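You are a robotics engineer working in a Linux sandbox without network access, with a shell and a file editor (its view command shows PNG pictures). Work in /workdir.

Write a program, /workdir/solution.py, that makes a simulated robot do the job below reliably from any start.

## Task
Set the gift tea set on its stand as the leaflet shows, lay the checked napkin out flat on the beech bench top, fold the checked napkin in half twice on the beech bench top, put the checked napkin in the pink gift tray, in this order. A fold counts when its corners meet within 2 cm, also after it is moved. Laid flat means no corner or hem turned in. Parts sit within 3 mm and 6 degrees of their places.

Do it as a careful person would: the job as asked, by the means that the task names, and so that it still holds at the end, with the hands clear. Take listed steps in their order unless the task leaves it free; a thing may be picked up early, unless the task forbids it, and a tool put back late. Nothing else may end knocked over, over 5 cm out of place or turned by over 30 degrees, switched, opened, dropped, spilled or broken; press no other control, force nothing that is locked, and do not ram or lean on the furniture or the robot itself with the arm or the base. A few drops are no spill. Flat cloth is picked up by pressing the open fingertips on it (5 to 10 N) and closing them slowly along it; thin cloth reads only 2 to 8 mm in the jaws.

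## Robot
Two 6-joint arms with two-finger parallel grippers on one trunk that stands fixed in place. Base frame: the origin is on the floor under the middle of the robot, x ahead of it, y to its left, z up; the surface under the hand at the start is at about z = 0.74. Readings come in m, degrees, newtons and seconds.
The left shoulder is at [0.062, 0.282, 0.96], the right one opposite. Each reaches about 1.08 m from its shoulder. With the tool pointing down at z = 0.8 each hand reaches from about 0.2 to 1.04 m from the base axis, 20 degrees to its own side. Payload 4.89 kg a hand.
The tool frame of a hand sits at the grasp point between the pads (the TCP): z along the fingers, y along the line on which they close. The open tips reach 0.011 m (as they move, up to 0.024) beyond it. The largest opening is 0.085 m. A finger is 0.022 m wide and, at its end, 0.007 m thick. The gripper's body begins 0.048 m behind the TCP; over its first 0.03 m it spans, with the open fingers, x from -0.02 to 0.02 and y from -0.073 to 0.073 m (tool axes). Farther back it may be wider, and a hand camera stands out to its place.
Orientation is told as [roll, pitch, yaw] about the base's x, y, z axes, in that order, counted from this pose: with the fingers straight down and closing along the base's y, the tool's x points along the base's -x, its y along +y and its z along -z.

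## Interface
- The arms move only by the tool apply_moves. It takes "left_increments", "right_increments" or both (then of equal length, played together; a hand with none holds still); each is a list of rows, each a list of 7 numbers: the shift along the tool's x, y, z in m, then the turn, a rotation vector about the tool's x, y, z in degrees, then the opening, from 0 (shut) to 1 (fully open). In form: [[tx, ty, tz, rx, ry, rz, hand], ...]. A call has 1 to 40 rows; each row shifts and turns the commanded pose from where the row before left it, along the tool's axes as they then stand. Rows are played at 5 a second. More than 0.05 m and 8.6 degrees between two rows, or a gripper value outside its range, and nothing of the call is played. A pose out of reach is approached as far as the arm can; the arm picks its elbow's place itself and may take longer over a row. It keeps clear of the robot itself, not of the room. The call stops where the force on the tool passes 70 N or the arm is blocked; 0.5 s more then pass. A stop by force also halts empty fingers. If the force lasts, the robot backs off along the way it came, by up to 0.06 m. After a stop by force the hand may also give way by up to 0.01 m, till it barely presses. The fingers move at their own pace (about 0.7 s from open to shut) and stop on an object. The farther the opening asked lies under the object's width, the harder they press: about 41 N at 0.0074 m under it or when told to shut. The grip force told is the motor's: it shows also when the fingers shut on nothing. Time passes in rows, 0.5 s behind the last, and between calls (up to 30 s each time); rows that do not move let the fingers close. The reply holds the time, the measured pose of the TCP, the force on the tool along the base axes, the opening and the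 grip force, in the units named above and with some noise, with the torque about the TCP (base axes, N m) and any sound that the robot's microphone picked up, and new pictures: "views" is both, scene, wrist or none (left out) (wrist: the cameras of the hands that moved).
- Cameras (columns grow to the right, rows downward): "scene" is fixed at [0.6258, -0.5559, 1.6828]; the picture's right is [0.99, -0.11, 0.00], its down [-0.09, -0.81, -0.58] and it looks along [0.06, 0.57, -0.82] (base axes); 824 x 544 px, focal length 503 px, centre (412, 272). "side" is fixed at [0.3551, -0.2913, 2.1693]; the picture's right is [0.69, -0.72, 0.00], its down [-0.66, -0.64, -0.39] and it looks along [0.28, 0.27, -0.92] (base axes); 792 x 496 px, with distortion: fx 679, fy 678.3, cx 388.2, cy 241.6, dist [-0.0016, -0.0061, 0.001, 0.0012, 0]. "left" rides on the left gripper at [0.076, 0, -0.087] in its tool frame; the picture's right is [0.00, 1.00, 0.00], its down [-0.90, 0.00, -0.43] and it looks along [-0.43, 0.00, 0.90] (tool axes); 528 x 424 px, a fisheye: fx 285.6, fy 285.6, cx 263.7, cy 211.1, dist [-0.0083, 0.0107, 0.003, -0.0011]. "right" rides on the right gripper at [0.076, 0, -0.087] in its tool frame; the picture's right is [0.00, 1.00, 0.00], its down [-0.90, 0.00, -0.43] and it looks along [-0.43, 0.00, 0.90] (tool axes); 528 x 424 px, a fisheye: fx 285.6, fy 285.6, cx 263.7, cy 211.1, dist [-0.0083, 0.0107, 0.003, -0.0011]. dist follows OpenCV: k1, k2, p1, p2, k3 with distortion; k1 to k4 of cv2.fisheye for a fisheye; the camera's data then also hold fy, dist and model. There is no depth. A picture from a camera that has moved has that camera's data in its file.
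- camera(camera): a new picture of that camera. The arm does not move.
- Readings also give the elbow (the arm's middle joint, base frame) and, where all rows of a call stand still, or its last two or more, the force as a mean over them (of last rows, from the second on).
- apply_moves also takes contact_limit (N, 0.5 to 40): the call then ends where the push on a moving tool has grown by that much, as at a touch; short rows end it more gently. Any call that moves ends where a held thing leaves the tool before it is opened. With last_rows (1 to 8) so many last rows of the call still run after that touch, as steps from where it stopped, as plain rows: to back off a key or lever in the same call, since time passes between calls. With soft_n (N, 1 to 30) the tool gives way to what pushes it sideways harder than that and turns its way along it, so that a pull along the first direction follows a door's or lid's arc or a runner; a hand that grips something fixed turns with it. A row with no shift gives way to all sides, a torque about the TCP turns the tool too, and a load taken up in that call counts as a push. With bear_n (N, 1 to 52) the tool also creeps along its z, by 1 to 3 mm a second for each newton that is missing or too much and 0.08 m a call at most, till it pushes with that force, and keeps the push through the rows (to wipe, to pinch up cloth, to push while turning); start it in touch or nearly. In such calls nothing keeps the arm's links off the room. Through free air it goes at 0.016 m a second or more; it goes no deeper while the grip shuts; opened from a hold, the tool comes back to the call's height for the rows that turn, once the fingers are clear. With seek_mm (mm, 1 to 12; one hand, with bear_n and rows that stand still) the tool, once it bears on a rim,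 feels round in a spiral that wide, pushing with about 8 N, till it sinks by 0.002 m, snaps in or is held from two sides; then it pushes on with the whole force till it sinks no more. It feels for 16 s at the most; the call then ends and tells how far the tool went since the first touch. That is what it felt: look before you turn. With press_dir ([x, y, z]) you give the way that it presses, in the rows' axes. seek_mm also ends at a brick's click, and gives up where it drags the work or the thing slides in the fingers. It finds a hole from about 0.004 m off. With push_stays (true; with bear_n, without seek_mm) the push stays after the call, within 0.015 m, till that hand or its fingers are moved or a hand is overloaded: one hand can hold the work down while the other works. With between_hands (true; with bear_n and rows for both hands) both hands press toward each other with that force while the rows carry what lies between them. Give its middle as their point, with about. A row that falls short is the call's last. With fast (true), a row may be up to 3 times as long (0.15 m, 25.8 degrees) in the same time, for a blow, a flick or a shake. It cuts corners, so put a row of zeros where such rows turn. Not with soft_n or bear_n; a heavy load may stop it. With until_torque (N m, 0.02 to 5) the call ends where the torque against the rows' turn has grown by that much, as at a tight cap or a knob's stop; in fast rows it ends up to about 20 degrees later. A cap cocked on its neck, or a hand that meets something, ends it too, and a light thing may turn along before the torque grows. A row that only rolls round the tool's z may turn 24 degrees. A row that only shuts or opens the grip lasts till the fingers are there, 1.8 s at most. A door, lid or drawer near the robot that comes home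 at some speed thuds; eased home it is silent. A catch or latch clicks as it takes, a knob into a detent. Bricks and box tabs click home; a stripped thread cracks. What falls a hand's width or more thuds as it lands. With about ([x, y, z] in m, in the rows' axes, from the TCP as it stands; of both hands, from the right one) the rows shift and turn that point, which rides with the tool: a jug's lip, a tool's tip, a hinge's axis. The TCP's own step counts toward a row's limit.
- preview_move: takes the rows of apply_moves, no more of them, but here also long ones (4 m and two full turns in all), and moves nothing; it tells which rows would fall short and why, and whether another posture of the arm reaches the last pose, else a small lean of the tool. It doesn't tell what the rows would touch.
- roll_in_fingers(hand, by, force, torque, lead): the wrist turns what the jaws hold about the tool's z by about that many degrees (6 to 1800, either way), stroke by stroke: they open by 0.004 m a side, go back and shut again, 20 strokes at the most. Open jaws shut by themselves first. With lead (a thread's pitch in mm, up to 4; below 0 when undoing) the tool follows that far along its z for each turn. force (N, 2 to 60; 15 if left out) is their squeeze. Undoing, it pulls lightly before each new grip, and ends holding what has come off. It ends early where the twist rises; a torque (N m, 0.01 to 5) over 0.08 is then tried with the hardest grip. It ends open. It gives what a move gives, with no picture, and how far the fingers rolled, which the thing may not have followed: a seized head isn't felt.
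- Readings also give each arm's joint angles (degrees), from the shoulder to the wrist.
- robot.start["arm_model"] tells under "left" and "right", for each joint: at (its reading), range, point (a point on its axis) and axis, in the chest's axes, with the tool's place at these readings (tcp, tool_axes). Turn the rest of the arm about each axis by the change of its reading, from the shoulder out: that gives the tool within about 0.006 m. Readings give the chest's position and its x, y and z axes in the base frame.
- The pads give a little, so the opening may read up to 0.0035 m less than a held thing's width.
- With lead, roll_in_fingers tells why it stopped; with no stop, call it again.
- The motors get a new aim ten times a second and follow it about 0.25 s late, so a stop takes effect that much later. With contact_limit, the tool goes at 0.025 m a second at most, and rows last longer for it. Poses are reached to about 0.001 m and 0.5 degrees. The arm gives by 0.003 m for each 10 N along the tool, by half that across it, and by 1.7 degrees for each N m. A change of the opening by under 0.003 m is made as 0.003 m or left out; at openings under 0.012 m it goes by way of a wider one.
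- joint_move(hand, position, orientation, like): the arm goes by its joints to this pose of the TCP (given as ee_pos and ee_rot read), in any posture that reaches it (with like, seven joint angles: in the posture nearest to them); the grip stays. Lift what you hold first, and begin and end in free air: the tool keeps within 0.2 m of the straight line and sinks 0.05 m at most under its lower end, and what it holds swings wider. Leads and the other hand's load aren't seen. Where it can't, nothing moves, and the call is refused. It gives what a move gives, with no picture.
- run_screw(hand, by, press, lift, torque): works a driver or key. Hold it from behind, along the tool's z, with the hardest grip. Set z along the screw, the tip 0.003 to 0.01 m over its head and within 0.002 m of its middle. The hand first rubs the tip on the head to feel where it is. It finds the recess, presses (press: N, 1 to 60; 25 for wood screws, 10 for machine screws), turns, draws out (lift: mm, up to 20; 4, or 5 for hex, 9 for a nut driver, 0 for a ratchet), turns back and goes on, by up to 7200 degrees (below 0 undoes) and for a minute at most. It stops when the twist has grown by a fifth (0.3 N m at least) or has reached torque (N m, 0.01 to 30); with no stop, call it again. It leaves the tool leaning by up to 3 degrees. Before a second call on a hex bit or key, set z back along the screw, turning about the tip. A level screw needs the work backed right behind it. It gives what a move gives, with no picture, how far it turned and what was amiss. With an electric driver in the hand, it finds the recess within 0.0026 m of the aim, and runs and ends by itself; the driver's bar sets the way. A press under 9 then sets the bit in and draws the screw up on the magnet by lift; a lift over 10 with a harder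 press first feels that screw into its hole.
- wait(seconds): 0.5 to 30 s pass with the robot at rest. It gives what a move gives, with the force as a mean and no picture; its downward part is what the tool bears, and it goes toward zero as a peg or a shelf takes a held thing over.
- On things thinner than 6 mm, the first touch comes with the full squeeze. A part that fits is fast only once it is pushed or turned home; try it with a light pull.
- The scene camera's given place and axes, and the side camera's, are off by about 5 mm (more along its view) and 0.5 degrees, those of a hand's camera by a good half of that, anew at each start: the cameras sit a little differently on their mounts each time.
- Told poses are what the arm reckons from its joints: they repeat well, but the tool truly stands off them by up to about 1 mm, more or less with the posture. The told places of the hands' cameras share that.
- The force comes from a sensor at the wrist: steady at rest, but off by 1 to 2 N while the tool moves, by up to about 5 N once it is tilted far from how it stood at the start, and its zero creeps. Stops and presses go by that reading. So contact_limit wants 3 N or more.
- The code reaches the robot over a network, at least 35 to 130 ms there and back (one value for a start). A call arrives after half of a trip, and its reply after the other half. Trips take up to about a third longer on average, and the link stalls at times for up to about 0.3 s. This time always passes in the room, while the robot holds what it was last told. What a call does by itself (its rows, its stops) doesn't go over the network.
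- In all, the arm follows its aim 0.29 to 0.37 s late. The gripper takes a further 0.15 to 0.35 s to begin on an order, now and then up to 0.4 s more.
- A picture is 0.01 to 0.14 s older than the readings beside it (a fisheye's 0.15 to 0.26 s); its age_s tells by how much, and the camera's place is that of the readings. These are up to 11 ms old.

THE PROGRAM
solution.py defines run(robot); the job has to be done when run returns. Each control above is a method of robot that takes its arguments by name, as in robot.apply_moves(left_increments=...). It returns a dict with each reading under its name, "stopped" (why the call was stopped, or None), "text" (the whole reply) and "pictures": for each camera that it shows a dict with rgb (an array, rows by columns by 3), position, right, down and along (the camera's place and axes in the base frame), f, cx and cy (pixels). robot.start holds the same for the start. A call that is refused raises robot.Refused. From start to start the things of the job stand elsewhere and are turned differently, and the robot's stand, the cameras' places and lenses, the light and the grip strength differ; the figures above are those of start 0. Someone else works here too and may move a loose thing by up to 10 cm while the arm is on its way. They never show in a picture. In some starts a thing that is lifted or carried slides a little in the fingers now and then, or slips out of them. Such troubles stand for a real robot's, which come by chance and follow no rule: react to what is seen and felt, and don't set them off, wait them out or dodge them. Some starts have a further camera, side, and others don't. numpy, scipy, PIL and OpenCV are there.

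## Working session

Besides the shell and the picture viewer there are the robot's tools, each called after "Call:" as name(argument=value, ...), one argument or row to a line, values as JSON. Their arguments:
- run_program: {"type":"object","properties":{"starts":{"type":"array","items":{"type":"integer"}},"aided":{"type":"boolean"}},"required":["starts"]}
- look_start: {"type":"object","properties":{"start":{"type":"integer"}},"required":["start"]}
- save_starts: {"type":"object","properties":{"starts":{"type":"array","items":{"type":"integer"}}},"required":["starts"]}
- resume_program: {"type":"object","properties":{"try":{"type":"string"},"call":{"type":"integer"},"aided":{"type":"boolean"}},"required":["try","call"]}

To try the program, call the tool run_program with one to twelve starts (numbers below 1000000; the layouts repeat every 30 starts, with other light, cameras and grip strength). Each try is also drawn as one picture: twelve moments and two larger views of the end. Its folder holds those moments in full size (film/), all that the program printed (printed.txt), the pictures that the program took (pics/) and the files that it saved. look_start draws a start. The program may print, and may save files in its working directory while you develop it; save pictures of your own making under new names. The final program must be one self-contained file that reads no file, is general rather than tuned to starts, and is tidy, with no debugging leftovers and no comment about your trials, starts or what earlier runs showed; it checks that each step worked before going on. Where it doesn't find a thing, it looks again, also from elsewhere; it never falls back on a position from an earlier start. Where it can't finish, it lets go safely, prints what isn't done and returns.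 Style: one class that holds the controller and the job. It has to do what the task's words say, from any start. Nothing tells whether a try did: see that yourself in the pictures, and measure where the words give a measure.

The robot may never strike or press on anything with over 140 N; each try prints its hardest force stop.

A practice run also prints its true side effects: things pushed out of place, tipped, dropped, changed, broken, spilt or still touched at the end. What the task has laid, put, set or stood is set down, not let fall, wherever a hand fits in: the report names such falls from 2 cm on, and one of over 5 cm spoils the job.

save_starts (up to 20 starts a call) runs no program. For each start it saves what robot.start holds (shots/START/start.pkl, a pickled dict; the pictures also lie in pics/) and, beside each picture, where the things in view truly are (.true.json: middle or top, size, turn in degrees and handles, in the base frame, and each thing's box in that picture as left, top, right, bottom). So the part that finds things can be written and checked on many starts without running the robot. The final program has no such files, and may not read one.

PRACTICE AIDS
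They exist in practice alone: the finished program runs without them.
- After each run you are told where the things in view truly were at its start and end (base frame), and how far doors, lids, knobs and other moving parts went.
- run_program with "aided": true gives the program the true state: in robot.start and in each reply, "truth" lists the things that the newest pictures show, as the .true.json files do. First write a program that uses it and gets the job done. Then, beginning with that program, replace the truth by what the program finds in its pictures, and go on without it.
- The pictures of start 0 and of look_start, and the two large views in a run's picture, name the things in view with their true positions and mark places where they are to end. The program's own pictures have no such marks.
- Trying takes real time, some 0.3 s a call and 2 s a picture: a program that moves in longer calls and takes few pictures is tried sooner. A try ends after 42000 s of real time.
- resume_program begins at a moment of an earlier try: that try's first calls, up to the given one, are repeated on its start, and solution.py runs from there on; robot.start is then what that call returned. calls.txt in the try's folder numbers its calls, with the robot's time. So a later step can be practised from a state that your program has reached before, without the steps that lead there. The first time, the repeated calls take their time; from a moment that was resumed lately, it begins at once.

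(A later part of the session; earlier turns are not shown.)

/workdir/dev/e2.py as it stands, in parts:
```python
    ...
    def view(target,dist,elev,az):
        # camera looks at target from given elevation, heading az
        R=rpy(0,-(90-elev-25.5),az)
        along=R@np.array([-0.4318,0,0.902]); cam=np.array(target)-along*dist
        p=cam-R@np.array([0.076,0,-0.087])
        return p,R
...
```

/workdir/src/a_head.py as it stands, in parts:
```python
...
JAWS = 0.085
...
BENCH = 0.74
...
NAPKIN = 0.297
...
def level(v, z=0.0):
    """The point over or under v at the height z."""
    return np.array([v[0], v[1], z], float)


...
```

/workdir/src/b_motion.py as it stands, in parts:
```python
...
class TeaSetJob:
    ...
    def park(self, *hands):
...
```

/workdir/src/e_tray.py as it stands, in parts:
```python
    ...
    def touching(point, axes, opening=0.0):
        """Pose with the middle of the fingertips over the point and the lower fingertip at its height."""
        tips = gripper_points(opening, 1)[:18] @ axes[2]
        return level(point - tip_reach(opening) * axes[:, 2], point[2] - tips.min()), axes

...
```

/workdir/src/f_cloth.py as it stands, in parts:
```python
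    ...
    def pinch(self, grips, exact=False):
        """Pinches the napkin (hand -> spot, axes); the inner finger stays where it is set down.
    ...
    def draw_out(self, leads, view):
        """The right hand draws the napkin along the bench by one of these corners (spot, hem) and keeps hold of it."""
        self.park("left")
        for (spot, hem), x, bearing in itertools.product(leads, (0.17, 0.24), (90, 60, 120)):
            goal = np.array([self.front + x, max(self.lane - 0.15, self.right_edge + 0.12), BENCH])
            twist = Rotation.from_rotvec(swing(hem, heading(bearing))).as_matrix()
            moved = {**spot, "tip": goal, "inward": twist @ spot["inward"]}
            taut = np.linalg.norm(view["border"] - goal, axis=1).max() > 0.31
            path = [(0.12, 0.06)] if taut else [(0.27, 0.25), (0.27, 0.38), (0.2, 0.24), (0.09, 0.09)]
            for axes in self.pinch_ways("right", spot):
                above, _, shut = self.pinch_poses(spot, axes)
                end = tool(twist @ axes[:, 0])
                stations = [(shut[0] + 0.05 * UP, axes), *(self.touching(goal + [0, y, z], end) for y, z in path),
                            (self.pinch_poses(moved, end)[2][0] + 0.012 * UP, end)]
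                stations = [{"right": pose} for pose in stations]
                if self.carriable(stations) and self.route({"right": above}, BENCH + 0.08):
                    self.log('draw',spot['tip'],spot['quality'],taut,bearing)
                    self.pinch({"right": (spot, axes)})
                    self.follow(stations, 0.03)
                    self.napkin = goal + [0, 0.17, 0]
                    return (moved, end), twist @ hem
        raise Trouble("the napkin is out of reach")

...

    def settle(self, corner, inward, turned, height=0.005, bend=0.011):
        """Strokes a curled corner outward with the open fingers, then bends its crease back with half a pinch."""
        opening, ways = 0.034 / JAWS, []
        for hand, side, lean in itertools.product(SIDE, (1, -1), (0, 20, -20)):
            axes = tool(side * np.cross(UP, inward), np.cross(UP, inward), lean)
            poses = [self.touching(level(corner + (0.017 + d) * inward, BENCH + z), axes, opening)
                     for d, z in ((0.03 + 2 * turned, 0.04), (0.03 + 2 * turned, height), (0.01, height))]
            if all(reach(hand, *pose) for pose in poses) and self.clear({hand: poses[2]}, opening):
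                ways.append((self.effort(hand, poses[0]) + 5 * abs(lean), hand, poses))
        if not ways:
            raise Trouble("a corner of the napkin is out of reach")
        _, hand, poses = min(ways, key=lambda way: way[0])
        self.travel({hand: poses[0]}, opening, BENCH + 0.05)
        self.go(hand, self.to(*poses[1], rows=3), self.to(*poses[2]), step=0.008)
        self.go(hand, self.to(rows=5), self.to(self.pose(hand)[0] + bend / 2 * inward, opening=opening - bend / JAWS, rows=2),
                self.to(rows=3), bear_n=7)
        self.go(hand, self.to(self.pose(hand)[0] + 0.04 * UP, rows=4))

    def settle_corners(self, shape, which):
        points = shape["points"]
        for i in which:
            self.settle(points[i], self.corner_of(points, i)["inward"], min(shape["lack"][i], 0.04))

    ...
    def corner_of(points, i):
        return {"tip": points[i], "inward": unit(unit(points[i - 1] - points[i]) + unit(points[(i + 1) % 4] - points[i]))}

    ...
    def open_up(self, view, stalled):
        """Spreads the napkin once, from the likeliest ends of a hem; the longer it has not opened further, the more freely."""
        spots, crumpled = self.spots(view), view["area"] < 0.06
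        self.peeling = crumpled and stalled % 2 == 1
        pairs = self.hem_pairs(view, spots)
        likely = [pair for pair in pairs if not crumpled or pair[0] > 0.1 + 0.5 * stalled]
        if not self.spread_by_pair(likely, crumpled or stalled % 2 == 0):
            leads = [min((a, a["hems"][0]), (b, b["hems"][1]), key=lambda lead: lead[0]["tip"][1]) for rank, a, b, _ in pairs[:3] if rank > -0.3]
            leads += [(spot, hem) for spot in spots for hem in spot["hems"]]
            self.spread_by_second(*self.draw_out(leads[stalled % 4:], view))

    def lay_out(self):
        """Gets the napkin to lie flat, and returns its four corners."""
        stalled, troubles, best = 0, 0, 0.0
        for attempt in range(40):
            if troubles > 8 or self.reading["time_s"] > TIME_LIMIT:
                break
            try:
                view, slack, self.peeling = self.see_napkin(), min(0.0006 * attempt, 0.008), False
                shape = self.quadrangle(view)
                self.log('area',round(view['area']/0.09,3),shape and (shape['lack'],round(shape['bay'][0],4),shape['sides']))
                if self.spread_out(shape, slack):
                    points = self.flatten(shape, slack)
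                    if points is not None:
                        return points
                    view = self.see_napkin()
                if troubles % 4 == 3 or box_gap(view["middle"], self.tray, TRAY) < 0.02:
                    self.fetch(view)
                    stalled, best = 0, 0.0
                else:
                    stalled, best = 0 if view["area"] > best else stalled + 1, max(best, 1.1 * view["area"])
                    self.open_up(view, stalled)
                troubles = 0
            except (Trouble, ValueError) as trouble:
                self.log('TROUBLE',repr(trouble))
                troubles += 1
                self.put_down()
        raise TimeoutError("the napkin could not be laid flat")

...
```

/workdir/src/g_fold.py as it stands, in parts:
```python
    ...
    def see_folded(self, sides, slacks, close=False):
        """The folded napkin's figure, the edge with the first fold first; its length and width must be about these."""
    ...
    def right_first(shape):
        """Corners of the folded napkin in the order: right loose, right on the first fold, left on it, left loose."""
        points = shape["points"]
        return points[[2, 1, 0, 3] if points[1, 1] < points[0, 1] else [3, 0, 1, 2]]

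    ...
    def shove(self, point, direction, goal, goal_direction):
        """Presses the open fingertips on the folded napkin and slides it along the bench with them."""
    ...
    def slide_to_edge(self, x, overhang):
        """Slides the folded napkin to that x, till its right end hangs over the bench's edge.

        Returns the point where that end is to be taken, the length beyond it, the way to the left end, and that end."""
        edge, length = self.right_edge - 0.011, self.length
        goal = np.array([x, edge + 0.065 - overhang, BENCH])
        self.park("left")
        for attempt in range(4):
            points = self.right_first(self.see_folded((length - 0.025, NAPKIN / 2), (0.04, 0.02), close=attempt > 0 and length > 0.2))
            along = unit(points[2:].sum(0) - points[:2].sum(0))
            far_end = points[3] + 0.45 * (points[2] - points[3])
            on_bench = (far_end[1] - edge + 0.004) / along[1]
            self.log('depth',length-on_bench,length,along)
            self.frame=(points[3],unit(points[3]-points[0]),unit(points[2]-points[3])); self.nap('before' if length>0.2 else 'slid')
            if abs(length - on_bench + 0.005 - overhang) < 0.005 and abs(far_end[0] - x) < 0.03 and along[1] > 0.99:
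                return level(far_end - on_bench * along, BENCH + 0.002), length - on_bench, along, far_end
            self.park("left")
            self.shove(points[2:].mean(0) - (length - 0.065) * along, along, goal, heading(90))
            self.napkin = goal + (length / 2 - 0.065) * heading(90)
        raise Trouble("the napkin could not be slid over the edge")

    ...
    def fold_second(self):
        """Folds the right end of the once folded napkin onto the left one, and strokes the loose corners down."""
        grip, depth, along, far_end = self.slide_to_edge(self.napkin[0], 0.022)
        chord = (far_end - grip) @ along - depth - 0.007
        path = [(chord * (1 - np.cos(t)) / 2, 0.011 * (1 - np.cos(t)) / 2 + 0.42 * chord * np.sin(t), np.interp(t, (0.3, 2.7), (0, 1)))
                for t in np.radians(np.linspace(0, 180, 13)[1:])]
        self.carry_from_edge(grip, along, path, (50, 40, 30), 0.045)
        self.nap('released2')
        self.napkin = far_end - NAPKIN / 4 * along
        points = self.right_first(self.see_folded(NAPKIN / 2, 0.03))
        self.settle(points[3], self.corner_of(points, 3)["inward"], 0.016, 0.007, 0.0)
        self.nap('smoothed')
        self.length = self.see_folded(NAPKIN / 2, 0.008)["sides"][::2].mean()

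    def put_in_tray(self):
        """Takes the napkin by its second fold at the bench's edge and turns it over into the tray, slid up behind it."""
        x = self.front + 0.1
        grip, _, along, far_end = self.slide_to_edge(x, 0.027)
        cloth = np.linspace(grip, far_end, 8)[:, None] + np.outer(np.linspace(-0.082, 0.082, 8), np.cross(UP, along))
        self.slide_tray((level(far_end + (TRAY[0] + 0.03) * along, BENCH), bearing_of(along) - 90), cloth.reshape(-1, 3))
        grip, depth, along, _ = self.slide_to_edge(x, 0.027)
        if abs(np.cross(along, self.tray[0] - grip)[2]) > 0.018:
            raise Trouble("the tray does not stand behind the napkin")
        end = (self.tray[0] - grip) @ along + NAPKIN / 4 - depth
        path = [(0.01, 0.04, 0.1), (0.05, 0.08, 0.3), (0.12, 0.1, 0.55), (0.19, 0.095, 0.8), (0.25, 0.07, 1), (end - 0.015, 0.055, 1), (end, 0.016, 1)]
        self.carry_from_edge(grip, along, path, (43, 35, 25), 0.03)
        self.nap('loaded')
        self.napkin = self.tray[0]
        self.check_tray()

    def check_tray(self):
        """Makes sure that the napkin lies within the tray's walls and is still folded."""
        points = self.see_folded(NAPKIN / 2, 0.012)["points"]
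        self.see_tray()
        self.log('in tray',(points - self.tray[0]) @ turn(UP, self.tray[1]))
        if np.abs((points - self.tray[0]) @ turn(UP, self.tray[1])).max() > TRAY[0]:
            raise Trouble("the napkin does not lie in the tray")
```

```bash
cd /workdir && python3 - <<'E'
def sub(f,a,b):
    s=open(f).read(); assert s.count(a)==1,(f,a,s.count(a)); open(f,'w').write(s.replace(a,b))
F,G='src/f_cloth.py','src/g_fold.py'
sub(F,'''    def settle(self, corner, inward, turned, height=0.005, bend=0.011):
        """Strokes a curled corner outward with the open fingers, then bends its crease back with half a pinch."""
        opening, ways = 0.034 / JAWS, []''','''    def settle(self, spot, stroke, bend):
        """Strokes a curled corner outward with the open fingers, presses it down and bends its crease back with half a pinch."""
        corner, inward, opening, ways = spot["tip"], spot["inward"], 0.034 / JAWS, []''')
sub(F,'''            poses = [self.touching(level(corner + (0.017 + d) * inward, BENCH + z), axes, opening)
                     for d, z in ((0.03 + 2 * turned, 0.04), (0.03 + 2 * turned, height), (0.01, height))]''','''            poses = [self.touching(level(corner + (0.027 + d) * inward, BENCH + z), axes, opening)
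                     for d, z in ((stroke, 0.04), (stroke, 0.005), (0, 0.005))]''')
sub(F,'''        points = shape["points"]
        for i in which:
            self.settle(points[i], self.corner_of(points, i)["inward"], min(shape["lack"][i], 0.04))''','''        for i in which:
            self.settle(self.corner_of(shape["points"], i), 0.02 + 2 * min(shape["lack"][i], 0.04), 0.011)''')
sub(G,'''        points = self.right_first(self.see_folded(NAPKIN / 2, 0.03))
        self.settle(points[3], self.corner_of(points, 3)["inward"], 0.016, 0.007, 0.0)''','''        self.settle(self.corner_of(self.right_first(self.see_folded(NAPKIN / 2, 0.03)), 3), 0.0, 0.0)''')
sub(G,'and strokes the loose corners down','and presses the loose corners down')
sub(G,'self.see_folded(NAPKIN / 2, 0.008)','self.see_folded(NAPKIN / 2, 0.012)')
sub(F,'stalled, troubles, best = 0, 0, 0.0','stalled, troubles, area = 0, 0, 0.0')
sub(F,'''                    stalled, best = 0, 0.0
''','''                    area = 0.0
''')
sub(F,'''stalled, best = 0 if view["area"] > best else stalled + 1, max(best, 1.1 * view["area"])''','''stalled, area = stalled + 1 if abs(view["area"] - area) < 0.12 * area else 0, view["area"]''')
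sub(F,'the longer it has not opened further, the more freely','the longer it has stayed the same, the more freely')
sub(G,'''        goal = np.array([x, edge + 0.065 - overhang, BENCH])
        self.park("left")
        for attempt''','''        self.park("left")
        for attempt''')
sub(G,'''            if abs(length - on_bench + 0.005 - overhang) < 0.005 and''','''            missing = overhang - (length - on_bench)
            if abs(missing) < 0.005 and''')
sub(G,'''            self.park("left")
            self.shove(''','''            goal = np.array([x, edge + 0.065 - overhang - min(0.1 * missing, 0.005), BENCH])
            self.park("left")
            self.shove(''')
sub(G,'self.slide_to_edge(self.napkin[0], 0.022)','self.slide_to_edge(self.napkin[0], 0.017)')
s=open(G).read(); assert s.count('slide_to_edge(x, 0.027)')==2; open(G,'w').write(s.replace('slide_to_edge(x, 0.027)','slide_to_edge(x, 0.022)'))
E
cat src/a_model.py src/c_scene.py
```

```text
# Shapes of the parts in mm, x toward the pot's spout and the cup's handle. Each is made of coloured chains of level
# rings (x, z, radius of the ring, radius of its wire); two neighbours in a chain span a convex piece.
GREY, MAGENTA, ORANGE, OLIVE, DARK = (125, 125, 125), (150, 22, 140), (165, 72, 85), (105, 102, 28), (24, 22, 5)
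SHAPES = {
    "pot": [(MAGENTA, [(0, 5.9, 13.1, 5.6)]),
            (OLIVE, [(0, 23.3, 3.5, 12.8), (0, 31.5, 7.2, 9.5)]),
            (OLIVE, [(13, 18.2, 0, 4.5), (21.1, 24.6, 0, 5.3), (27.1, 36.2, 0, 4), (34.8, 43.6, 0, 2.3)]),
            (OLIVE, [(-16, 19.5, 0, 2.6), (-24.5, 21.7, 0, 2.3), (-26.5, 30.6, 0, 2.6), (-23.9, 39.1, 0, 2.6),
                     (-19.7, 41.2, 0, 2.7), (-14, 39, 0, 2.6)]),
            (ORANGE, [(0, 41.7, 12.6, 1.8)]),
            (DARK, [(0, 43.4, 10.4, 0)])],
    "lid": [(OLIVE, [(0, 1.2, 6, 1.3), (0, 6.9, 6.6, 1.4)]),
            (OLIVE, [(0, 9.3, 8.7, 2.8), (0, 17, 3.2, 2.4)]),
            (MAGENTA, [(0, 22.1, 0, 3.6)])],
    "cup": [(MAGENTA, [(0, 2.9, 12.1, 3)]),
            (OLIVE, [(0, 9.1, 5.4, 3.9), (0, 18.2, 9.2, 1.4)]),
            (OLIVE, [(9.2, 9.9, 0, 2), (14.8, 9.9, 0, 1.4), (17.5, 14.4, 0, 1.8), (15.5, 19.4, 0, 1.8), (9, 19, 0, 1.9)]),
            (MAGENTA, [(0, 21, 9, 1.8)]),
            (DARK, [(0, 21.8, 6.4, 0)])]}
MIDDLE = {"pot": 0.025 * UP, "lid": 0.011 * UP, "cup": 0.01 * UP}
RADIUS = {"pot": 0.042, "lid": 0.016, "cup": 0.021}
LYING = {"pot": (93, 78), "lid": (55, None), "cup": (106, 113)}
RIGHTING = {"pot": (8, 15, 22), "lid": (8, 15), "cup": (15, 25, 35, 45)}
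ORDER = ("pot", "lid", "cup", "cup", "cup", "cup")
SEAT_FLOOR, LID_HEIGHT, LID_HOLE = 0.01, 0.037, 0.007
# Where the pads may hold a part: middle and width in mm, the line on which they close (None: any level one), cost.
HOLDS = {"pot": [((0, 0, 29), 36, (0, 1, 0), 0), ((4.2, 0, 37.1), 67.4, (0.99, 0, 0.14), 2), ((0, 0, 5.9), 37.4, None, 2)],
         "lid": [((0, 0, 9.3), 23, None, 0)],
         "cup": [((0, 0, 21), 21.6, None, 0), ((0, 0, 2.9), 30.2, None, 1)]}
PLAY = 0.012
CIRCLE = np.array([heading(a)[:2] for a in range(0, 360, 20)])


def pieces_of(shape, steps):
    """The convex pieces of a shape, each a colour and its balls (x, y, z, radius) in m."""
    pieces = []
    for colour, rings in shape:
        for pair in list(zip(rings, rings[1:])) or [rings]:
            balls = [(x + ring * u, ring * v, z, wire) for x, z, ring, wire in np.linspace(pair[0], pair[-1], steps ** (len(pair) - 1))
                     for u, v in CIRCLE[:None if ring else 1]]
            pieces.append((colour, np.array(balls) / 1000))
    return pieces


PIECES = {kind: pieces_of(shape, 2) for kind, shape in SHAPES.items()}
BALLS = {kind: np.vstack([balls for _, balls in pieces_of(shape, 4)]) for kind, shape in SHAPES.items()}


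def middle_of(kind, pose):
    return pose[0] + pose[1] @ MIDDLE[kind]


def balls_of(kind, pose):
    return np.column_stack([pose[0] + BALLS[kind][:, :3] @ pose[1].T, BALLS[kind][:, 3]])


@functools.cache
def grips(kind):
    """For each hold of a part: its width, and the tool poses in the part's axes that take it there, with their costs."""
    holds = []
    for middle, width, line, price in HOLDS[kind]:
        width, found = width / 1000, []
        for y in (unit(line), -unit(line)) if line else [heading(a) for a in range(0, 360, 15)]:
            x = unit(np.cross(UP, y))
            for lean in range(0, 360, 10):
                axes = turn(y, lean) @ np.column_stack([x, y, np.cross(x, y)])
                found += [(np.array(middle) / 1000 + axes @ [aside, 0, depth - tip_reach(width / JAWS)], axes,
                           price + 0.005 / depth + (aside / 0.005) ** 2 + 3 * abs(y[0]) * (kind != "lid"))
                          for aside in (0, -0.004, 0.004, -0.007, 0.007) for depth in (0.002, 0.004, 0.008)]
        p, axes, cost = (np.array(column) for column in zip(*found))
        close, wide = (gripper_gap(BALLS[kind], p, axes, (width + play) / JAWS) for play in (0.004, PLAY))
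        fit = (close > 0.0015) & (wide > 0.002)
        holds.append((width, p[fit], axes[fit], (cost + np.maximum(0, 0.005 - wide) / 0.002)[fit]))
    return holds


def marks(image, blur):
    """+1 where an image shows olive, -1 where it shows magenta or orange, 0 elsewhere."""
    green = tones(image, blur)[1]
    return np.clip((green - 0.05) / 0.22, 0, 1) - np.clip((-green - 0.1) / 0.45, 0, 1)


def paint(canvas, view, kind, pose):
    """Draws a part on a canvas that spans the view."""
    eye, scale = (view["eye"] - pose[0]) @ pose[1], len(canvas) / view["span"]
    for colour, balls in sorted(PIECES[kind], key=lambda piece: -abs(piece[1][0, 2] + piece[1][-1, 2] - 2 * eye[2])):
        q = (balls[:, :3] - eye) @ (pose[1].T @ view["axes"])
        rim = (q[:, None, :2] + balls[:, None, 3:] * CIRCLE) / q[:, None, 2:] * scale + (len(canvas) - 1) / 2
        cv2.fillConvexPoly(canvas, cv2.convexHull((16 * rim.reshape(-1, 2)).astype(np.int32)), colour, shift=4)
    return canvas


def window(picture, centre, radius, cell, others=()):
    """What a picture shows round a point, as a plain camera aimed at it would see it, and the other parts there."""
    eye, n = picture["position"], int(2 * radius / cell)
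    along, distance = unit(centre - eye), np.linalg.norm(centre - eye)
    right = unit(np.cross(picture["axes"][:, 1], along))
    down, steps = np.cross(along, right), (np.arange(n) - (n - 1) / 2) * cell
    u, v = project(picture, centre + steps[:, None] * right + steps[:, None, None] * down).astype(np.float32).transpose(2, 0, 1)
    view = {"eye": eye, "axes": np.column_stack([right, down, along]), "span": n * cell / distance,
            "marks": marks(cv2.remap(picture["rgb"], u, v, cv2.INTER_LINEAR), 0.6),
            "behind": np.full((3 * n, 3 * n, 3), GREY, np.uint8)}
    before = np.zeros((n, n, 3), np.uint8)
    for other in others:
        ray = middle_of(*other) - eye
        if angle(ray, along) < 40:
            paint(view["behind"] if np.linalg.norm(ray) > distance else before, view, *other)
    view["seen"] = cv2.remap(picture["seen"], u, v, cv2.INTER_NEAREST) * ~grown(before.any(-1), 0.0015 / cell)
    return view


def expected(view, part=None):
    canvas = paint(view["behind"].copy(), view, *part) if part else view["behind"]
    return marks(cv2.resize(canvas, view["marks"].shape, interpolation=cv2.INTER_AREA).astype(np.float32), 1.1)


def misfit(views, kind, pose, blur):
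    errors = [(expected(view, (kind, pose)) - view["marks"]) * view["seen"] for view in views]
    return np.concatenate([cv2.GaussianBlur(error, (0, 0), blur).ravel() for error in errors])


def mismatch(view, kind, pose):
    """How badly the part at this pose explains the view there: 0 if fully, 1 if it could as well be missing."""
    shape = paint(np.zeros((*view["marks"].shape, 3), np.uint8), view, kind, pose).any(-1)
    near, drawn = grown(shape, 3) * view["seen"], expected(view, (kind, pose))
    return (np.sum(near * (drawn - view["marks"]) ** 2) + 5) / (np.sum(near * (drawn - expected(view)) ** 2) + 5)


def nudged(kind, pose, change):
    """The pose shifted (mm) and turned about the part's middle (in steps of 3 degrees)."""
    axes = Rotation.from_rotvec(3 * change[3:], degrees=True).as_matrix() @ pose[1]
    return middle_of(kind, pose) + change[:3] / 1000 - axes @ MIDDLE[kind], axes


def refine(views, kind, pose, blur, freedom=np.eye(6)):
    """The nearby pose at which the part best explains the views, and the error that is left."""
    errors, step = misfit(views, kind, pose, blur), 0.3 + 0.3 * blur
    for _ in range(8):
        slopes = np.column_stack([misfit(views, kind, nudged(kind, pose, step * way), blur)
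                                  - misfit(views, kind, nudged(kind, pose, -step * way), blur) for way in freedom]) / (2 * step)
        change = -np.linalg.solve(slopes.T @ slopes + 0.3 * np.eye(len(freedom)), slopes.T @ errors) @ freedom
        trials = [nudged(kind, pose, share * np.clip(change, -6, 6)) for share in (0.5, 1, 2)]
        best, left = min(((trial, misfit(views, kind, trial, blur)) for trial in trials), key=lambda t: t[1] @ t[1])
        if left @ left > 0.998 * (errors @ errors):
            break
        pose, errors = best, left
    return pose, float(errors @ errors)


def centred(views, middle):
    """Where the rays through the coloured patches nearest to the views' middles meet."""
    matrix, target = 0.01 * np.eye(3), 0.01 * middle
    for view in views:
        n = len(view["marks"])
        patches = [np.argwhere(patch) - (n - 1) / 2 for patch in blobs(grown(np.abs(view["marks"]) * view["seen"] > 0.4, 2), 60)]
        for patch in sorted(patches, key=lambda cells: np.linalg.norm(cells, axis=1).min())[:1]:
            ray = unit(view["axes"] @ [*(patch.mean(0)[::-1] * view["span"] / n), 1])
            across = np.eye(3) - np.outer(ray, ray)
            matrix, target = matrix + across, target + across @ view["eye"]
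    return np.linalg.solve(matrix, target)


def search(views, kind, middle):
    """The best pose of a part whose middle is near that point, however it is turned, and the error that is left."""
    def error(pose, blur):
        return np.square(misfit(views, kind, pose, blur)).sum()

    spins = range(0, 360, 360 if kind == "lid" else 60)
    turned = [turn(heading(way), tilt) @ turn(UP, spin)
              for tilt, ways in ((0, 1), (35, 6), (65, 10), (95, 12), (125, 9), (155, 4), (180, 1))
              for way in np.arange(ways) * 360 / ways for spin in spins]
    starts = sorted(((middle - axes @ MIDDLE[kind], axes) for axes in turned), key=lambda pose: error(pose, 2.0))
    starts = starts[:5] + [next(pose for pose in starts if pose[1][2, 2] > 0.99)]
    pose = min((refine(views, kind, start, 1.5) for start in starts), key=lambda fit: fit[1])[0]
    pose = min(((pose[0], pose[1] @ turn(UP, spin)) for spin in range(0, 360, 15)), key=lambda spun: error(spun, 1.0))
    return refine(views, kind, pose, 1.0)



    # ------------------------------------------------------------------ the bench and what is on it

    def overview(self, shift=0.0):
        """Four pictures that cover the near part of the bench."""
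        pictures = []
        for x, tilt in ((0.43, 0), (0.76, 20)):
            targets = {"left": np.array([x, 0.33 + shift, BENCH]), "right": np.array([x, -0.22 + shift, BENCH])}
            self.travel({hand: self.viewpoint(targets[hand], 0.42, 180, tilt) for hand in SIDE}, 1.0)
            pictures += [self.shoot(hand) for hand in SIDE]
        return pictures

    def balance_colours(self, pictures):
        """Scales each camera's colours so that the beech comes out grey."""
        for hand in SIDE:
            own = [picture for picture in pictures if picture["hand"] == hand]
            image, seen, _ = self.plan_view(own, (0.46, 0.2 * SIDE[hand] - 0.15), (0.85, 0.2 * SIDE[hand] + 0.4), 0.005)
            ratios = np.log((image[seen] + 1) / (image[seen][:, 1:2] + 1))
            warm = ratios[:, 2] < np.median(ratios[:, 2]) + 0.1
            gains = np.exp(-np.median(ratios[warm], 0)).astype(np.float32)
            self.balance[hand] = self.balance[hand] * gains
            for picture in own:
                picture["rgb"] = picture["rgb"] * gains

    def survey(self):
        for shift in SHIFTS:
            pictures = self.overview(shift)
            self.balance_colours(pictures)
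            for hand in SIDE:
                self.calibrate([picture for picture in pictures if picture["hand"] == hand])
            if self.read_bench(pictures):
                return pictures
        raise Trouble("the bench, the stand or the tray was not found")

    def read_bench(self, pictures):
        cell = 0.003
        image, seen, places = self.plan_view(pictures, (0.2, -0.7), (1.1, 0.8), cell)
        blue, green, _ = tones(image)
        xs, ys = places[:, 0, 0], places[0, :, 1]
        self.front = self.bench_edge(xs, np.where(seen, blue, 0.5)[:, (ys > -0.3) & (ys < 0.55)])
        self.right_edge = self.bench_edge(ys, np.where(seen, blue, 0.5)[(xs > self.front) & (xs < self.front + 0.45)].T)
        on_bench = seen & (places[..., 0] > self.front) & (places[..., 1] > self.right_edge)
        cloth = self.cloth_mask(image, on_bench, cell)
        self.napkin = places[cloth].mean(0) if cloth.any() else None
        self.heap = np.insert(places[::4, ::4][cloth[::4, ::4]] + 0.005 * UP, 3, 0.012, axis=1)
        paper = on_bench & ~grown(cloth, 3) & (blue > 0.3) & (green > -0.12) & (places[..., 0] > self.front + 0.36)
        paper &= (places[..., 1] > self.right_edge + 0.2) & (places[..., 1] < self.right_edge + 1.1)
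        for blob in blobs(grown(grown(paper, -2), 2), 0.01 / cell ** 2)[:1]:
            self.leaflet = self.foot_line(places[blob])
        self.tray = self.find_tray(pictures)
        self.stand = self.find_stand(pictures)
        self.board = self.find_board(pictures) if self.stand else None
        return None not in (self.tray, self.stand, self.board)

    @staticmethod
    def bench_edge(positions, blue):
        """The position in its first half at which a blueness map drops most steeply from the floor's tone to the beech's."""
        profile = np.clip(np.percentile(blue, 35, axis=1), -0.1, 0.6)
        drop = gaussian_filter1d((profile[:-6] - profile[6:]) * (profile[6:] < 0.15), 1.5)[:len(profile) // 2]
        return positions[3 + drop.argmax()] + 0.009

    @staticmethod
    def foot_line(points):
        """Middle, backward direction and half length of the edge on which the leaflet stands."""
        hull = cv2.approxPolyDP(cv2.convexHull(points[:, :2].astype(np.float32)), 0.004, True)[:, 0]
        edges = [(level(a, BENCH), level(b, BENCH)) for a, b in zip(hull, np.roll(hull, -1, 0))]
        a, b = max(edges, key=lambda e: (e[0][1] - e[1][1]) - 0.7 * abs(e[0][0] - e[1][0]))
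        length = np.linalg.norm(b - a)
        return (a + b) / 2, np.cross(UP, unit(b - a)), max(length / 2, 0.42 - length / 2)

    def find_tray(self, pictures):
        cell = 0.002
        image, seen, places = self.plan_view(pictures, (0.2, -0.7), (1.2, 0.3), cell, BENCH + TRAY[2])
        pink = grown(grown(seen & (tones(image)[1] < -0.11), 2), -2)
        for blob in blobs(pink, 0.004 / cell ** 2)[:2]:
            middle, yaw, sides = rectangle(places[blob])
            if np.abs(sides - 2 * TRAY[0]).max() < 0.025:
                ray = min((middle - picture["position"] for picture in pictures), key=np.linalg.norm)
                for axis, side in zip((heading(yaw), heading(yaw + 90)), sides):
                    middle += axis * np.clip(ray @ axis / 0.15, -1, 1) * (side / 2 - TRAY[0])
                return middle, (yaw + 45) % 90 - 45
        return None

    @staticmethod
    def match(maps, pattern, places, reach_out, yaws):
        """Place (middle, yaw) and score of the best fit of pattern(x, y, yaw), one layer for each map."""
        cell = places[1, 0, 0] - places[0, 0, 0]
        n = int(reach_out / cell)
        x, y = np.mgrid[-n:n + 1, -n:n + 1] * cell
        best = (-np.inf, None)
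        for yaw in yaws:
            c, s, _ = heading(yaw)
            layers = pattern(c * x + s * y, c * y - s * x, yaw)
            score = sum(cv2.filter2D(m.astype(np.float32), -1, layer.astype(np.float32), borderType=cv2.BORDER_CONSTANT)
                        for m, layer in zip(maps, layers))
            i = np.unravel_index(score.argmax(), score.shape)
            if score[i] > best[0]:
                best = (score[i], (level(places[i], BENCH), float(yaw)))
        return best

    def find_stand(self, pictures):
        """The stand is a pale sheet with five dark seats."""
        image, seen, places = self.plan_view(pictures, (self.front, -0.2), (self.front + 0.45, 0.75), 0.003, BENCH + STAND[2])
        blue, green, bright = tones(image, 1.2)
        dark = np.clip(cv2.morphologyEx(bright, cv2.MORPH_BLACKHAT, np.ones((17, 17))) / 0.5, 0, 1) * seen
        pale = np.clip(blue / 0.25, 0, 1) * (blue < 0.9) * (green > -0.12) * seen

        def pattern(x, y, _):
            seat = np.any([np.hypot(x - u, y - v) < r - 0.002 for (u, v), r in zip(SEATS, SEAT_RADII)], 0)
            sheet = (np.abs(x) < STAND[0]) & (np.abs(y) < STAND[1])
            around = (np.abs(x) < STAND[0] + 0.012) & (np.abs(y) < STAND[1] + 0.012) & ~sheet
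            return seat / seat.sum() - (sheet & ~seat) / (sheet & ~seat).sum(), 0.5 * (sheet / sheet.sum() - around / around.sum())

        score, place = self.match((dark, pale), pattern, places, 0.135, np.arange(0, 360, 3))
        self.scores = [score]
        return place if score > 0.45 else None

    def find_board(self, pictures):
        """The board has the bench's colour, so it is found by the shade outside its four edges."""
        rises = 0
        for picture in pictures:
            image, seen, places = self.plan_view([picture], (self.front + 0.1, -0.1), (self.front + 0.5, 0.7), 0.002, BENCH + BOARD[2])
            blue, green, bright = tones(image, 0.6)
            wood = grown(seen, -3) & grown((blue < 0.3) & (np.abs(green) < 0.1), -2) & (box_gap(places, self.stand, STAND) > 0.008)
            slopes = [cv2.blur(slope * wood, size) for slope, size in zip(np.gradient(bright), ((5, 1), (1, 5)))]
            rises = np.maximum(rises, [np.clip((sign * slope - 0.015) / 0.06, 0, 1) for slope in slopes for sign in (1, -1)])

        def pattern(x, y, _):
            def edge(across, along, length):
                weight = (np.exp(-(across / 0.0025) ** 2) - 0.25 * np.exp(-((across - 0.01) / 0.005) ** 2)) * (np.abs(along) < length)
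                return weight / weight[weight > 0].sum()
            return [edge(BOARD[1] - sign * y, x, BOARD[0]) for sign in (1, -1)] + [edge(BOARD[0] + sign * x, y, BOARD[1]) for sign in (1, -1)]

        score, place = self.match(rises, pattern, places, 0.14, np.arange(66, 115, 1.5))
        self.scores.append(score)
        return place if score > 0.6 else None

    @staticmethod
    def cloth_mask(image, where, cell):
        """The napkin: what is paler than beech close to blue checks."""
        blue, green, _ = tones(image, 0.7)
        bluer = cv2.morphologyEx(blue, cv2.MORPH_TOPHAT, np.ones((2 * int(0.008 / cell) + 1,) * 2))
        checks = grown(where & (blue > 0.68) & (bluer > 0.15) & (green > -0.15), 0.013 / cell)
        mask = where & checks & (blue > 0.27) & (green > -0.15)
        found = blobs(grown(grown(mask, 1), -1), 0.0012 / cell ** 2)
        if not found:
            return np.zeros_like(where)
        outlines, _ = cv2.findContours(found[0].astype(np.uint8), cv2.RETR_EXTERNAL, cv2.CHAIN_APPROX_NONE)
        return cv2.fillPoly(np.zeros(mask.shape, np.uint8), outlines, 1) > 0
```

```bash
cd /workdir && cat src/d_tea.py
```

```text
    # ------------------------------------------------------------------ seeing the tea set

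    def fit_stand(self, pictures):
        """Fits the stand to the edges of its top and of its free seats, if enough of them are in view."""
        ways = np.array([heading(a) for a in range(0, 360, 15)])
        points = [level(seat) + radius * ways for seat, radius in zip(SEATS, SEAT_RADII)]
        outward = [-ways] * len(SEATS)
        for way, half, length in zip(ways[::6], STAND[:2] * 2, STAND[1::-1] * 2):
            points.append((half - 0.0005) * way + np.linspace(-0.9, 0.9, 20)[:, None] * length * np.cross(UP, way))
            outward.append(np.tile(way, (20, 1)))
        points, outward = np.vstack(points) + STAND[2] * UP, np.vstack(outward)
        steps, place = np.arange(-0.007, 0.0071, 0.00025), np.array([*self.stand[0][:2], self.stand[1]])
        for _ in range(3):
            axes, found = turn(UP, place[2]), []
            lines = level(place, BENCH) + (points[:, None] + steps[:, None] * outward[:, None]) @ axes.T
            for picture in pictures:
                u, v = project(picture, lines).astype(np.float32).transpose(2, 0, 1)
                colours = cv2.remap(picture["rgb"], u, v, cv2.INTER_LINEAR)
                drop = -gaussian_filter1d(colours[..., 2], 2, order=1) / (colours[:, :8, 2].mean(1, keepdims=True) + 1)
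                peaks = (drop > 0.018) & (drop >= np.roll(drop, 1, 1)) & (drop >= np.roll(drop, -1, 1))
                plain = cv2.remap(picture["seen"], u, v, cv2.INTER_NEAREST).all(1) & (np.abs(marks(colours, 0.1)).max(1) < 0.4)
                plain &= np.linalg.norm(lines[:, 0] - picture["position"], axis=1) < 0.26
                found += [(i, lines[i, peaks[i].argmax()] if peaks[i].any() else lines[i, 0]) for i in np.flatnonzero(plain)]
            if len(found) < 45:
                return
            index, edges = (np.array(column) for column in zip(*found))

            def offsets(place):
                return 1000 * (((edges - level(place, BENCH)) @ turn(UP, place[2]) - points[index]) * outward[index]).sum(1)

            place = least_squares(offsets, place, loss="cauchy", f_scale=0.7, x_scale=[0.001, 0.001, 0.5]).x
        self.share = np.mean(np.abs(offsets(place)) < 1.5), len(found)
        if np.mean(np.abs(offsets(place)) < 2.5) < 0.6:
            raise Trouble("the stand is not where it was")
        self.stand = (level(place, BENCH), place[2])

    def see_stand(self):
        """Close pictures of the stand, which is looked for anew if it is not where it was."""
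        for shift in SHIFTS:
            self.park("right")
            pictures = self.look_round(self.stand[0], 0.21)
            with contextlib.suppress(Trouble):
                self.fit_stand(pictures)
                return pictures
            self.stand = self.find_stand(self.overview(shift)) or self.stand
        raise Trouble("the stand was not found")

    def take_stock(self, pictures):
        """Finds the loose parts of the tea set in these pictures of the bench, then fits each anew among the others."""
        cell, self.loose, spots = 0.003, [], []
        low, high = (self.front - 0.01, self.right_edge), (self.front + 0.55, self.right_edge + 1.25)
        image, seen, places = self.plan_view(pictures, low, high, cell, BENCH + 0.022)
        coloured = seen & (np.abs(marks(image, 0.5)) > 0.5) & (self.leaflet_gap(places) > 0.01)
        coloured &= box_gap(places, self.tray, TRAY) > 0.01
        while len(self.loose) < 8:
            for part in self.parts():
                coloured &= np.linalg.norm((places - middle_of(*part))[..., :2], axis=-1) > RADIUS[part[0]] + 0.006
            share = cv2.GaussianBlur(coloured.astype(np.float32), (0, 0), 0.012 / cell)
            if share.max() < 0.15:
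                break
            spot = places[np.unravel_index(share.argmax(), share.shape)]
            coloured &= np.linalg.norm(places - spot, axis=-1) > 0.02
            spots += [spot] * self.identify(pictures, spot)
        for spot in spots:
            self.loose.pop(0)
            self.identify(pictures, spot)

    def identify(self, pictures, spot):
        """Adds the part that best explains the pictures at this spot to the loose ones. False if none does."""
        views = sorted((window(picture, spot, 0.06, 0.0015, self.parts()) for picture in pictures), key=lambda view: -view["span"])
        views, fits = [view for view in views if view["seen"].mean() > 0.4][:3], []
        for middle in [centred(views, spot), *(spot + 0.012 * (UP + heading(a)) for a in range(0, 360, 72))] if views else []:
            fits += [(kind, *search(views, kind, middle)) for kind in SHAPES]
            kind, pose, _ = min(fits, key=lambda fit: fit[2])
            doubts = [mismatch(view, kind, pose) for view in views[:2]]
            if np.mean(doubts) < 0.28:
                break
        if not fits or min(doubts) > 0.7:
            return False
        self.loose.append((kind, pose))
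        return True

    def stand_frame(self):
        return self.stand[0], turn(UP, self.stand[1])

    def parts(self):
        """The parts whose places are known, other than the one being worked on."""
        return self.loose + [(ORDER[slot], joined(self.stand_frame(), pose)) for slot, pose in self.placed.items()]

    def place_of(self, slot):
        """The pose at which the leaflet shows this part."""
        p = self.placed[0][0] + LID_HEIGHT * UP if ORDER[slot] == "lid" else level(SEATS[max(0, slot - 1)], SEAT_FLOOR)
        return joined(self.stand_frame(), (p, np.eye(3)))

    def off_place(self, slot, pose):
        """How far a part is from its place, as a share of what the task allows."""
        p, axes = within(self.place_of(slot), pose)
        twist = angle(axes[:, 2], UP) if ORDER[slot] == "lid" else np.degrees(Rotation.from_matrix(axes).magnitude())
        self.log("off", slot, p * 1000, twist, angle(axes[:, 2], UP))
        return max(np.hypot(*p[:2]) / 0.003, abs(p[2]) / 0.006, twist / 6)

    def look_round(self, target, distance=0.18):
        """Close pictures of a point from three sides."""
        sides = [(75, 100, 50, 125), (180, 155, 205), (285, 260, 310, 235)]
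        if self.pose("left")[1][1, 0] < 0:
            sides.reverse()
        pictures = [self.look(["left"], target, distance, bearings, (25, 12)) for bearings in sides]
        return [picture for picture in pictures if picture]

    def examine(self, pictures, kind, pose):
        """The exact pose of a part that is thought to be near this pose, or None if it is not there."""
        middle = middle_of(kind, pose)
        views = [window(picture, middle, RADIUS[kind] + 0.015, 0.001, self.parts()) for picture in pictures]
        pose = min(refine(views, kind, pose, 1.5), search(views, kind, centred(views, middle)), key=lambda fit: fit[1])[0]
        views = [window(picture, middle_of(kind, pose), RADIUS[kind] + 0.004, 0.0005, self.parts()) for picture in pictures]
        pose = refine(views, kind, pose, 1.0)[0]
        self.log("examine", kind, [round(mismatch(view, kind, pose), 2) for view in views], self.told(kind, pose))
        if len(views) < 2 or np.mean([mismatch(view, kind, pose) for view in views]) > 0.35:
            return None
        balls = balls_of(kind, pose)
        low = (balls[:, 2] - balls[:, 3]).min() - BENCH
        floors = (0, SEAT_FLOOR if box_gap(pose[0], self.stand, STAND) < 0.003 else BOARD[2], BOARD[2] - LID_HOLE * (kind == "lid"))
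        rise = min((floor - low for floor in floors), key=abs)
        return pose[0] + rise * (abs(rise) < 0.002) * UP, pose[1]

    def glimpse(self, picture, kind, pose, held):
        """The pose of a part right before or in the fingers, from one picture; None if it is not there."""
        view = window(picture, middle_of(kind, pose), RADIUS[kind] + 0.008, 0.0005, self.parts())
        *sideways, along = np.hstack([view["axes"].T, np.zeros((3, 3))])
        freedom = np.vstack([sideways, np.eye(6)[3:] if held else np.zeros((0, 6))])
        found, error = refine([view], kind, refine([view], kind, pose, 2.5, freedom)[0], 1.0, freedom)
        if held:
            slid, less = refine([view], kind, found, 1.0, np.vstack([freedom, along]))
            found = slid if less < 0.7 * error else found
        self.log("glimpse", held, round(mismatch(view, kind, found), 2), 1000 * (middle_of(kind, found) - middle_of(kind, pose)) @ picture["tool"][1],
                 Rotation.from_matrix(found[1] @ pose[1].T).as_rotvec(degrees=True) @ picture["tool"][1], self.told(kind, found))
        return found if mismatch(view, kind, found) < 0.4 else None

    # ------------------------------------------------------------------ moving the tea set

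    def floor_gap(self, points):
        """Distance of the points from the bench and the flat things on it."""
        boxes = ((self.stand, STAND, self.play / 6), (self.board, BOARD, self.play / 3), (self.tray, TRAY, 0.008))
        gaps = [box_gap(points, place, np.add(size, (doubt, doubt, 0))) for place, size, doubt in boxes]
        return np.min([points[..., 2] - BENCH, self.leaflet_gap(points), *gaps], 0)

    def cramped(self, p, axes, width):
        """The cost of working the jaws at these tool poses; infinite where they would touch something."""
        cost, fit = np.full(len(p), np.inf), np.flatnonzero(axes[:, 2, 2] < -0.3)
        points = np.vstack([gripper_points((width + play) / JAWS, 0.1) for play in (0, self.play)])
        margin = np.clip((tip_reach(width / JAWS) - points[:, 2] - 0.005) / 5, 0, 0.007)
        floor = (self.floor_gap(p[fit, None] + points @ axes[fit].transpose(0, 2, 1)) - margin).min(1, initial=1.0)
        fit, floor = fit[floor > 0], floor[floor > 0]
        balls = self.obstacles()
        shut, wide, cloth = (gripper_gap(some[np.linalg.norm(some[:, :3] - p[0], axis=1) < 0.17], p[fit], axes[fit], (width + play) / JAWS)
                             for some, play in ((balls, 0), (balls, self.play), (self.heap, self.play)))
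        price = (np.degrees(np.arccos(-axes[fit, 2, 2].clip(-1, 1))) / 32) ** 2 + np.maximum(0, 0.003 - floor) / 0.003
        price += np.maximum(0, 0.01 - wide) / 0.003 + np.clip(-cloth / 0.003, 0, 4)
        cost[fit] = np.where((shut > -0.0005) & (wide > 0.0025), price, np.inf)
        return cost

    def obstacles(self):
        return np.vstack([np.zeros(4), *(balls_of(*part) for part in self.parts())])

    def free_spot(self, near):
        """A bare place on the bench for setting a part down in between."""
        x, y = np.meshgrid(self.front + np.arange(0.1, 0.35, 0.02), self.right_edge + np.arange(0.4, 1.1, 0.02))
        spots = np.column_stack([x.ravel(), y.ravel(), np.full(x.size, BENCH)])
        things = np.vstack([self.heap, self.obstacles()])[:, :3]
        room = np.min([box_gap(spots, *box) for box in ((self.stand, STAND), (self.board, BOARD), (self.tray, TRAY))]
                      + [np.linalg.norm(spots[:, None] - things, axis=-1).min(1), self.leaflet_gap(spots) - 0.05], 0)
        return spots[np.argmax(np.minimum(room, 0.09) - 0.03 * np.linalg.norm(spots - near, axis=1) - 0.03 * spots[:, 0])]

    def rests(self, kind, pose):
        """Poses at a free spot from which a part settles more nearly upright, with their costs."""
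        spot = self.free_spot(pose[0])
        (tilt, side), way = LYING[kind], bearing_of(pose[1][2])
        leans = [(np.eye(3), 4), (pose[1], 26)]
        leans += [(turn(heading(way + aside - 90), lean), 4 + lean / 7) for lean in RIGHTING[kind] for aside in (-30, 0, 30)]
        leans += [(turn(heading(up - 90), tilt), 9 if angle(pose[1][2], UP) > tilt + 20 else 17) for up in ((side, -side) if side else (way,))]
        for axes, price in leans:
            balls = balls_of(kind, (np.zeros(3), axes))
            yield (spot - (balls[:, 2] - balls[:, 3]).min() * UP, axes), price

    def carry_way(self, kind, grip, width, start, end):
        """The two tool poses between which a part is carried, as low as is safe; None if there is no way."""
        start, end = joined(start, grip), joined(end, grip)
        held, points = within(grip, (np.zeros(3), np.eye(3))), gripper_points((width + self.play) / JAWS, 0.02)
        others = self.obstacles()
        if not all(reach("left", p - back * axes[:, 2], axes) for p, axes in (start, end) for back in (0, 0.035)):
            return None
        for lift in (0.02, 0.035, 0.05, 0.07, 0.1):
            heights = [middle_of(kind, joined(pose, held))[2] for pose in (start, end)]
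            over = [(p + (max(heights) + lift - z) * UP, axes) for (p, axes), z in zip((start, end), heights)]
            for p, axes in between("left", *over, np.linspace(0, 1, 25)):
                balls = balls_of(kind, joined((p, axes), held))
                gaps = np.linalg.norm(balls[:, None, :3] - others[:, :3], axis=-1) - balls[:, 3:] - others[:, 3]
                if min(gaps.min(), (self.floor_gap(balls[:, :3]) - balls[:, 3]).min(), self.floor_gap(p + points @ axes.T).min(),
                       gripper_gap(np.vstack([others, self.heap]), p[None], axes[None], (width + self.play) / JAWS)[0]) < 0.008:
                    break
            else:
                return over if self.passable([{"left": pose} for pose in (start, start, *over, end)]) else None
        return None

    def carries(self, kind, pose, goal):
        """Grips (tool pose in the part's axes, width) and the poses to which they could take a part, best first."""
        holds = []
        for width, p, axes, cost in grips(kind):
            taken = joined(pose, (p, axes))
            cost = cost + self.cramped(*taken, width)
            fit = [i for i in np.flatnonzero(cost < cost.min() + 12) if reach("left", taken[0][i], taken[1][i])]
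            holds += [(width, p[fit], axes[fit], cost[fit])] * bool(fit)
        for targets, limit in (([(goal, 0)], 6), ([(goal, 0), *self.rests(kind, pose)], np.inf)):
            options = []
            for (width, p, axes, cost), (target, price) in itertools.product(holds, targets):
                total = cost + price + self.cramped(*joined(target, (p, axes)), width)
                options += [(total[i], (p[i], axes[i]), width, target) for i in np.argsort(total)[:80] if total[i] < limit]
            for total, grip, width, target in sorted(options, key=lambda option: option[0]):
                self.total = total
                ends = [target] if target is goal else [(target[0], turn(UP, yaw) @ target[1]) for yaw in range(0, 360, 30)]
                yield from ((grip, width, end) for end in sorted(ends, key=lambda end: 20 * end[1][0, 2] * (end[1][2, 2] < 0.65) - np.trace(pose[1].T @ end[1])))

    def plan_carry(self, kind, pose, goal):
        """The best grip with a free way; where there is none, the fingers do with less play."""
        for self.play in (PLAY, PLAY / 2):
            for grip, width, end in itertools.islice(self.carries(kind, pose, goal), 1500):
                (p, axes), (p1, axes1) = joined(pose, grip), joined(end, grip)
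                over = self.cramped(p1[None], axes1[None], width)[0] < np.inf and self.carry_way(kind, grip, width, pose, end)
                if over and self.route({"left": (p - 0.035 * axes[:, 2], axes)}):
                    self.log("plan", kind, round(self.total, 1), "play", self.play, "width", round(width, 3), "direct", end is goal, "tilts", round(angle(axes[:, 2], -UP)),
                             round(angle(axes1[:, 2], -UP)), "rest", round(angle(end[1][:, 2], UP)), "grip", grip[0], grip[1][:, 1], "end", end[0])
                    return grip, width, over, end
        raise Trouble(f"no way to take the {kind}")

    def feel_way(self, p, axes, beyond=0.0):
        """Moves the left hand straight there, slowly at the end. Returns how far short it touched something."""
        way = unit(p - self.pose("left")[0])
        touched = (self.go("left", self.to(p - 0.005 * way, axes), step=0.004, contact_limit=5)
                   or self.go("left", self.to(p + beyond * way), step=0.0008, contact_limit=3))
        short = (p - self.pose("left")[0]) @ way
        self.log("feel", touched, round(1000 * short, 1), self.force("left"))
        if touched:
            self.go("left", self.to(self.pose("left")[0] - 0.0005 * way))
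        return short

    def take_part(self, kind, pose, grip, width):
        """Grips a part, if it is still there. Returns its pose."""
        p, axes = joined(pose, grip)
        self.travel({"left": (p - 0.035 * axes[:, 2], axes)}, (width + self.play) / JAWS)
        pose = self.glimpse(self.shoot("left"), kind, pose, False)
        if pose is None or np.linalg.norm(joined(pose, grip)[0] - p) > 0.004:
            raise Trouble(f"the {kind} has moved")
        if self.feel_way(*joined(pose, grip)) > 0.002:
            raise Trouble(f"the fingers met something on their way to the {kind}")
        self.go("left", self.to(opening=(width + 0.002) / JAWS, rows=3), self.to(opening=(width - 0.005) / JAWS, rows=2), self.to(rows=4))
        self.log("gripped", self.width("left"), self.reading["left_gripper_force"], self.force("left"))
        if self.reading["left_gripper_force"] < 8 or abs(self.width("left") - width + 0.001) > 0.004:
            raise Trouble(f"the {kind} is not in the fingers as planned")
        return pose

    def carry(self, kind, pose, slot):
        """Takes a part to its place, or sets it down more nearly upright. Returns where it was left."""
        goal = self.place_of(slot)
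        if angle(pose[1][:, 2], UP) < 3:
            pose = (pose[0], turn(UP, bearing_of(pose[1][:, 0])))
        grip, width, over, end = self.plan_carry(kind, pose, goal)
        direct = end is goal
        pose = self.take_part(kind, pose, grip, width)
        held = within(self.pose("left"), pose)
        p, axes = joined(end, grip)
        self.go("left", *(self.to(*pose) for pose in over), step=0.015, degrees=6)
        for attempt in range(3):
            self.go("left", self.to(p + 0.018 * UP, axes), self.to(rows=2), step=0.01)
            picture = self.shoot("left")
            seen = self.glimpse(picture, kind, joined(self.pose("left"), held), True)
            if seen is None:
                raise Trouble(f"the {kind} has left the fingers")
            if direct:
                self.fit_stand([picture])
                end = self.place_of(slot)
            self.log("stand", self.share, self.stand, self.truth.get("tea set stand"))
            held = within(self.pose("left"), seen)
            if kind == "lid":
                end = (end[0], Rotation.from_rotvec(swing(seen[1][:, 2], end[1][:, 2])).as_matrix() @ seen[1])
            p, axes = joined(end, within(held, (np.zeros(3), np.eye(3))))
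            self.go("left", self.to(p + 0.012 * UP, axes), step=0.005)
            if self.feel_way(p, axes, 0.005) < 0.003:
                break
        self.go("left", self.to(opening=(width + 0.003) / JAWS, rows=2), self.to(rows=2), self.to(opening=(width + self.play) / JAWS, rows=2), self.to(rows=3))
        self.go("left", self.to(self.pose("left")[0] - 0.035 * axes[:, 2]), step=0.008)
        return end

    def set_part(self, slot):
        """Brings one part to its place, looking at it anew after every move."""
        kind, missed = ORDER[slot], []
        for attempt in range(12):
            goal = self.place_of(slot)
            spare = {i: np.linalg.norm(pose[0] - goal[0]) + sum(np.linalg.norm(pose[0] - p) < 0.015 for p in missed)
                     for i, (name, pose) in enumerate(self.loose) if name == kind}
            guess = self.loose.pop(min(spare, key=spare.get))[1] if spare else goal
            try:
                pictures = self.look_round(middle_of(kind, guess))
                if box_gap(guess[0], self.stand, STAND) < 0.02:
                    self.fit_stand(pictures)
                pose = self.examine(pictures, kind, guess)
                if pose is None:
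                    missed.append(guess[0])
                    raise Trouble(f"the {kind} is not where it was")
                if self.off_place(slot, pose) < 0.45 + 0.04 * attempt:
                    self.placed[slot] = within(self.stand_frame(), pose)
                    return
                self.loose.append((kind, self.carry(kind, pose, slot)))
            except (Trouble, ValueError) as trouble:
                self.log("TROUBLE", repr(trouble))
                self.let_go_part()
                self.see_stand()
                pictures = self.overview(SHIFTS[attempt % 3])
                self.board = self.find_board(pictures) or self.board
                self.take_stock(pictures)
                self.park("right")
        raise Trouble(f"the {kind} could not be set in its place")

    def let_go_part(self):
        p, axes = self.pose("left")
        if self.reading["left_gripper_force"] > 8:
            self.go("left", self.to(level(p, BENCH)), step=0.002, contact_limit=3)
        self.go("left", self.to(opening=(self.width("left") + self.play) / JAWS, rows=3), self.to(rows=3))
        self.go("left", self.to(self.pose("left")[0] - 0.03 * axes[:, 2]), step=0.008)

    def check_tea(self):
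        """Looks at the stand and keeps as placed only the parts that still sit in their places."""
        pictures = self.see_stand()
        for slot in sorted(self.placed):
            was = joined(self.stand_frame(), self.placed.pop(slot))
            if ORDER[slot] != "lid" or 0 in self.placed:
                pose = self.examine(pictures, ORDER[slot], was)
                if pose is not None and self.off_place(slot, pose) < 0.9:
                    self.placed[slot] = within(self.stand_frame(), was)

    def set_tea(self):
        """Sets what is missing on the stand, in the leaflet's order, till a look finds every part in its place."""
        for _ in range(4):
            self.check_tea()
            if len(self.placed) == len(ORDER):
                return
            for slot in range(len(ORDER)):
                if slot not in self.placed:
                    self.set_part(slot)
        raise Trouble("the parts do not stay in their places")

    def begin_tea(self):
        self.take_stock(self.survey())
        self.set_tea()
```

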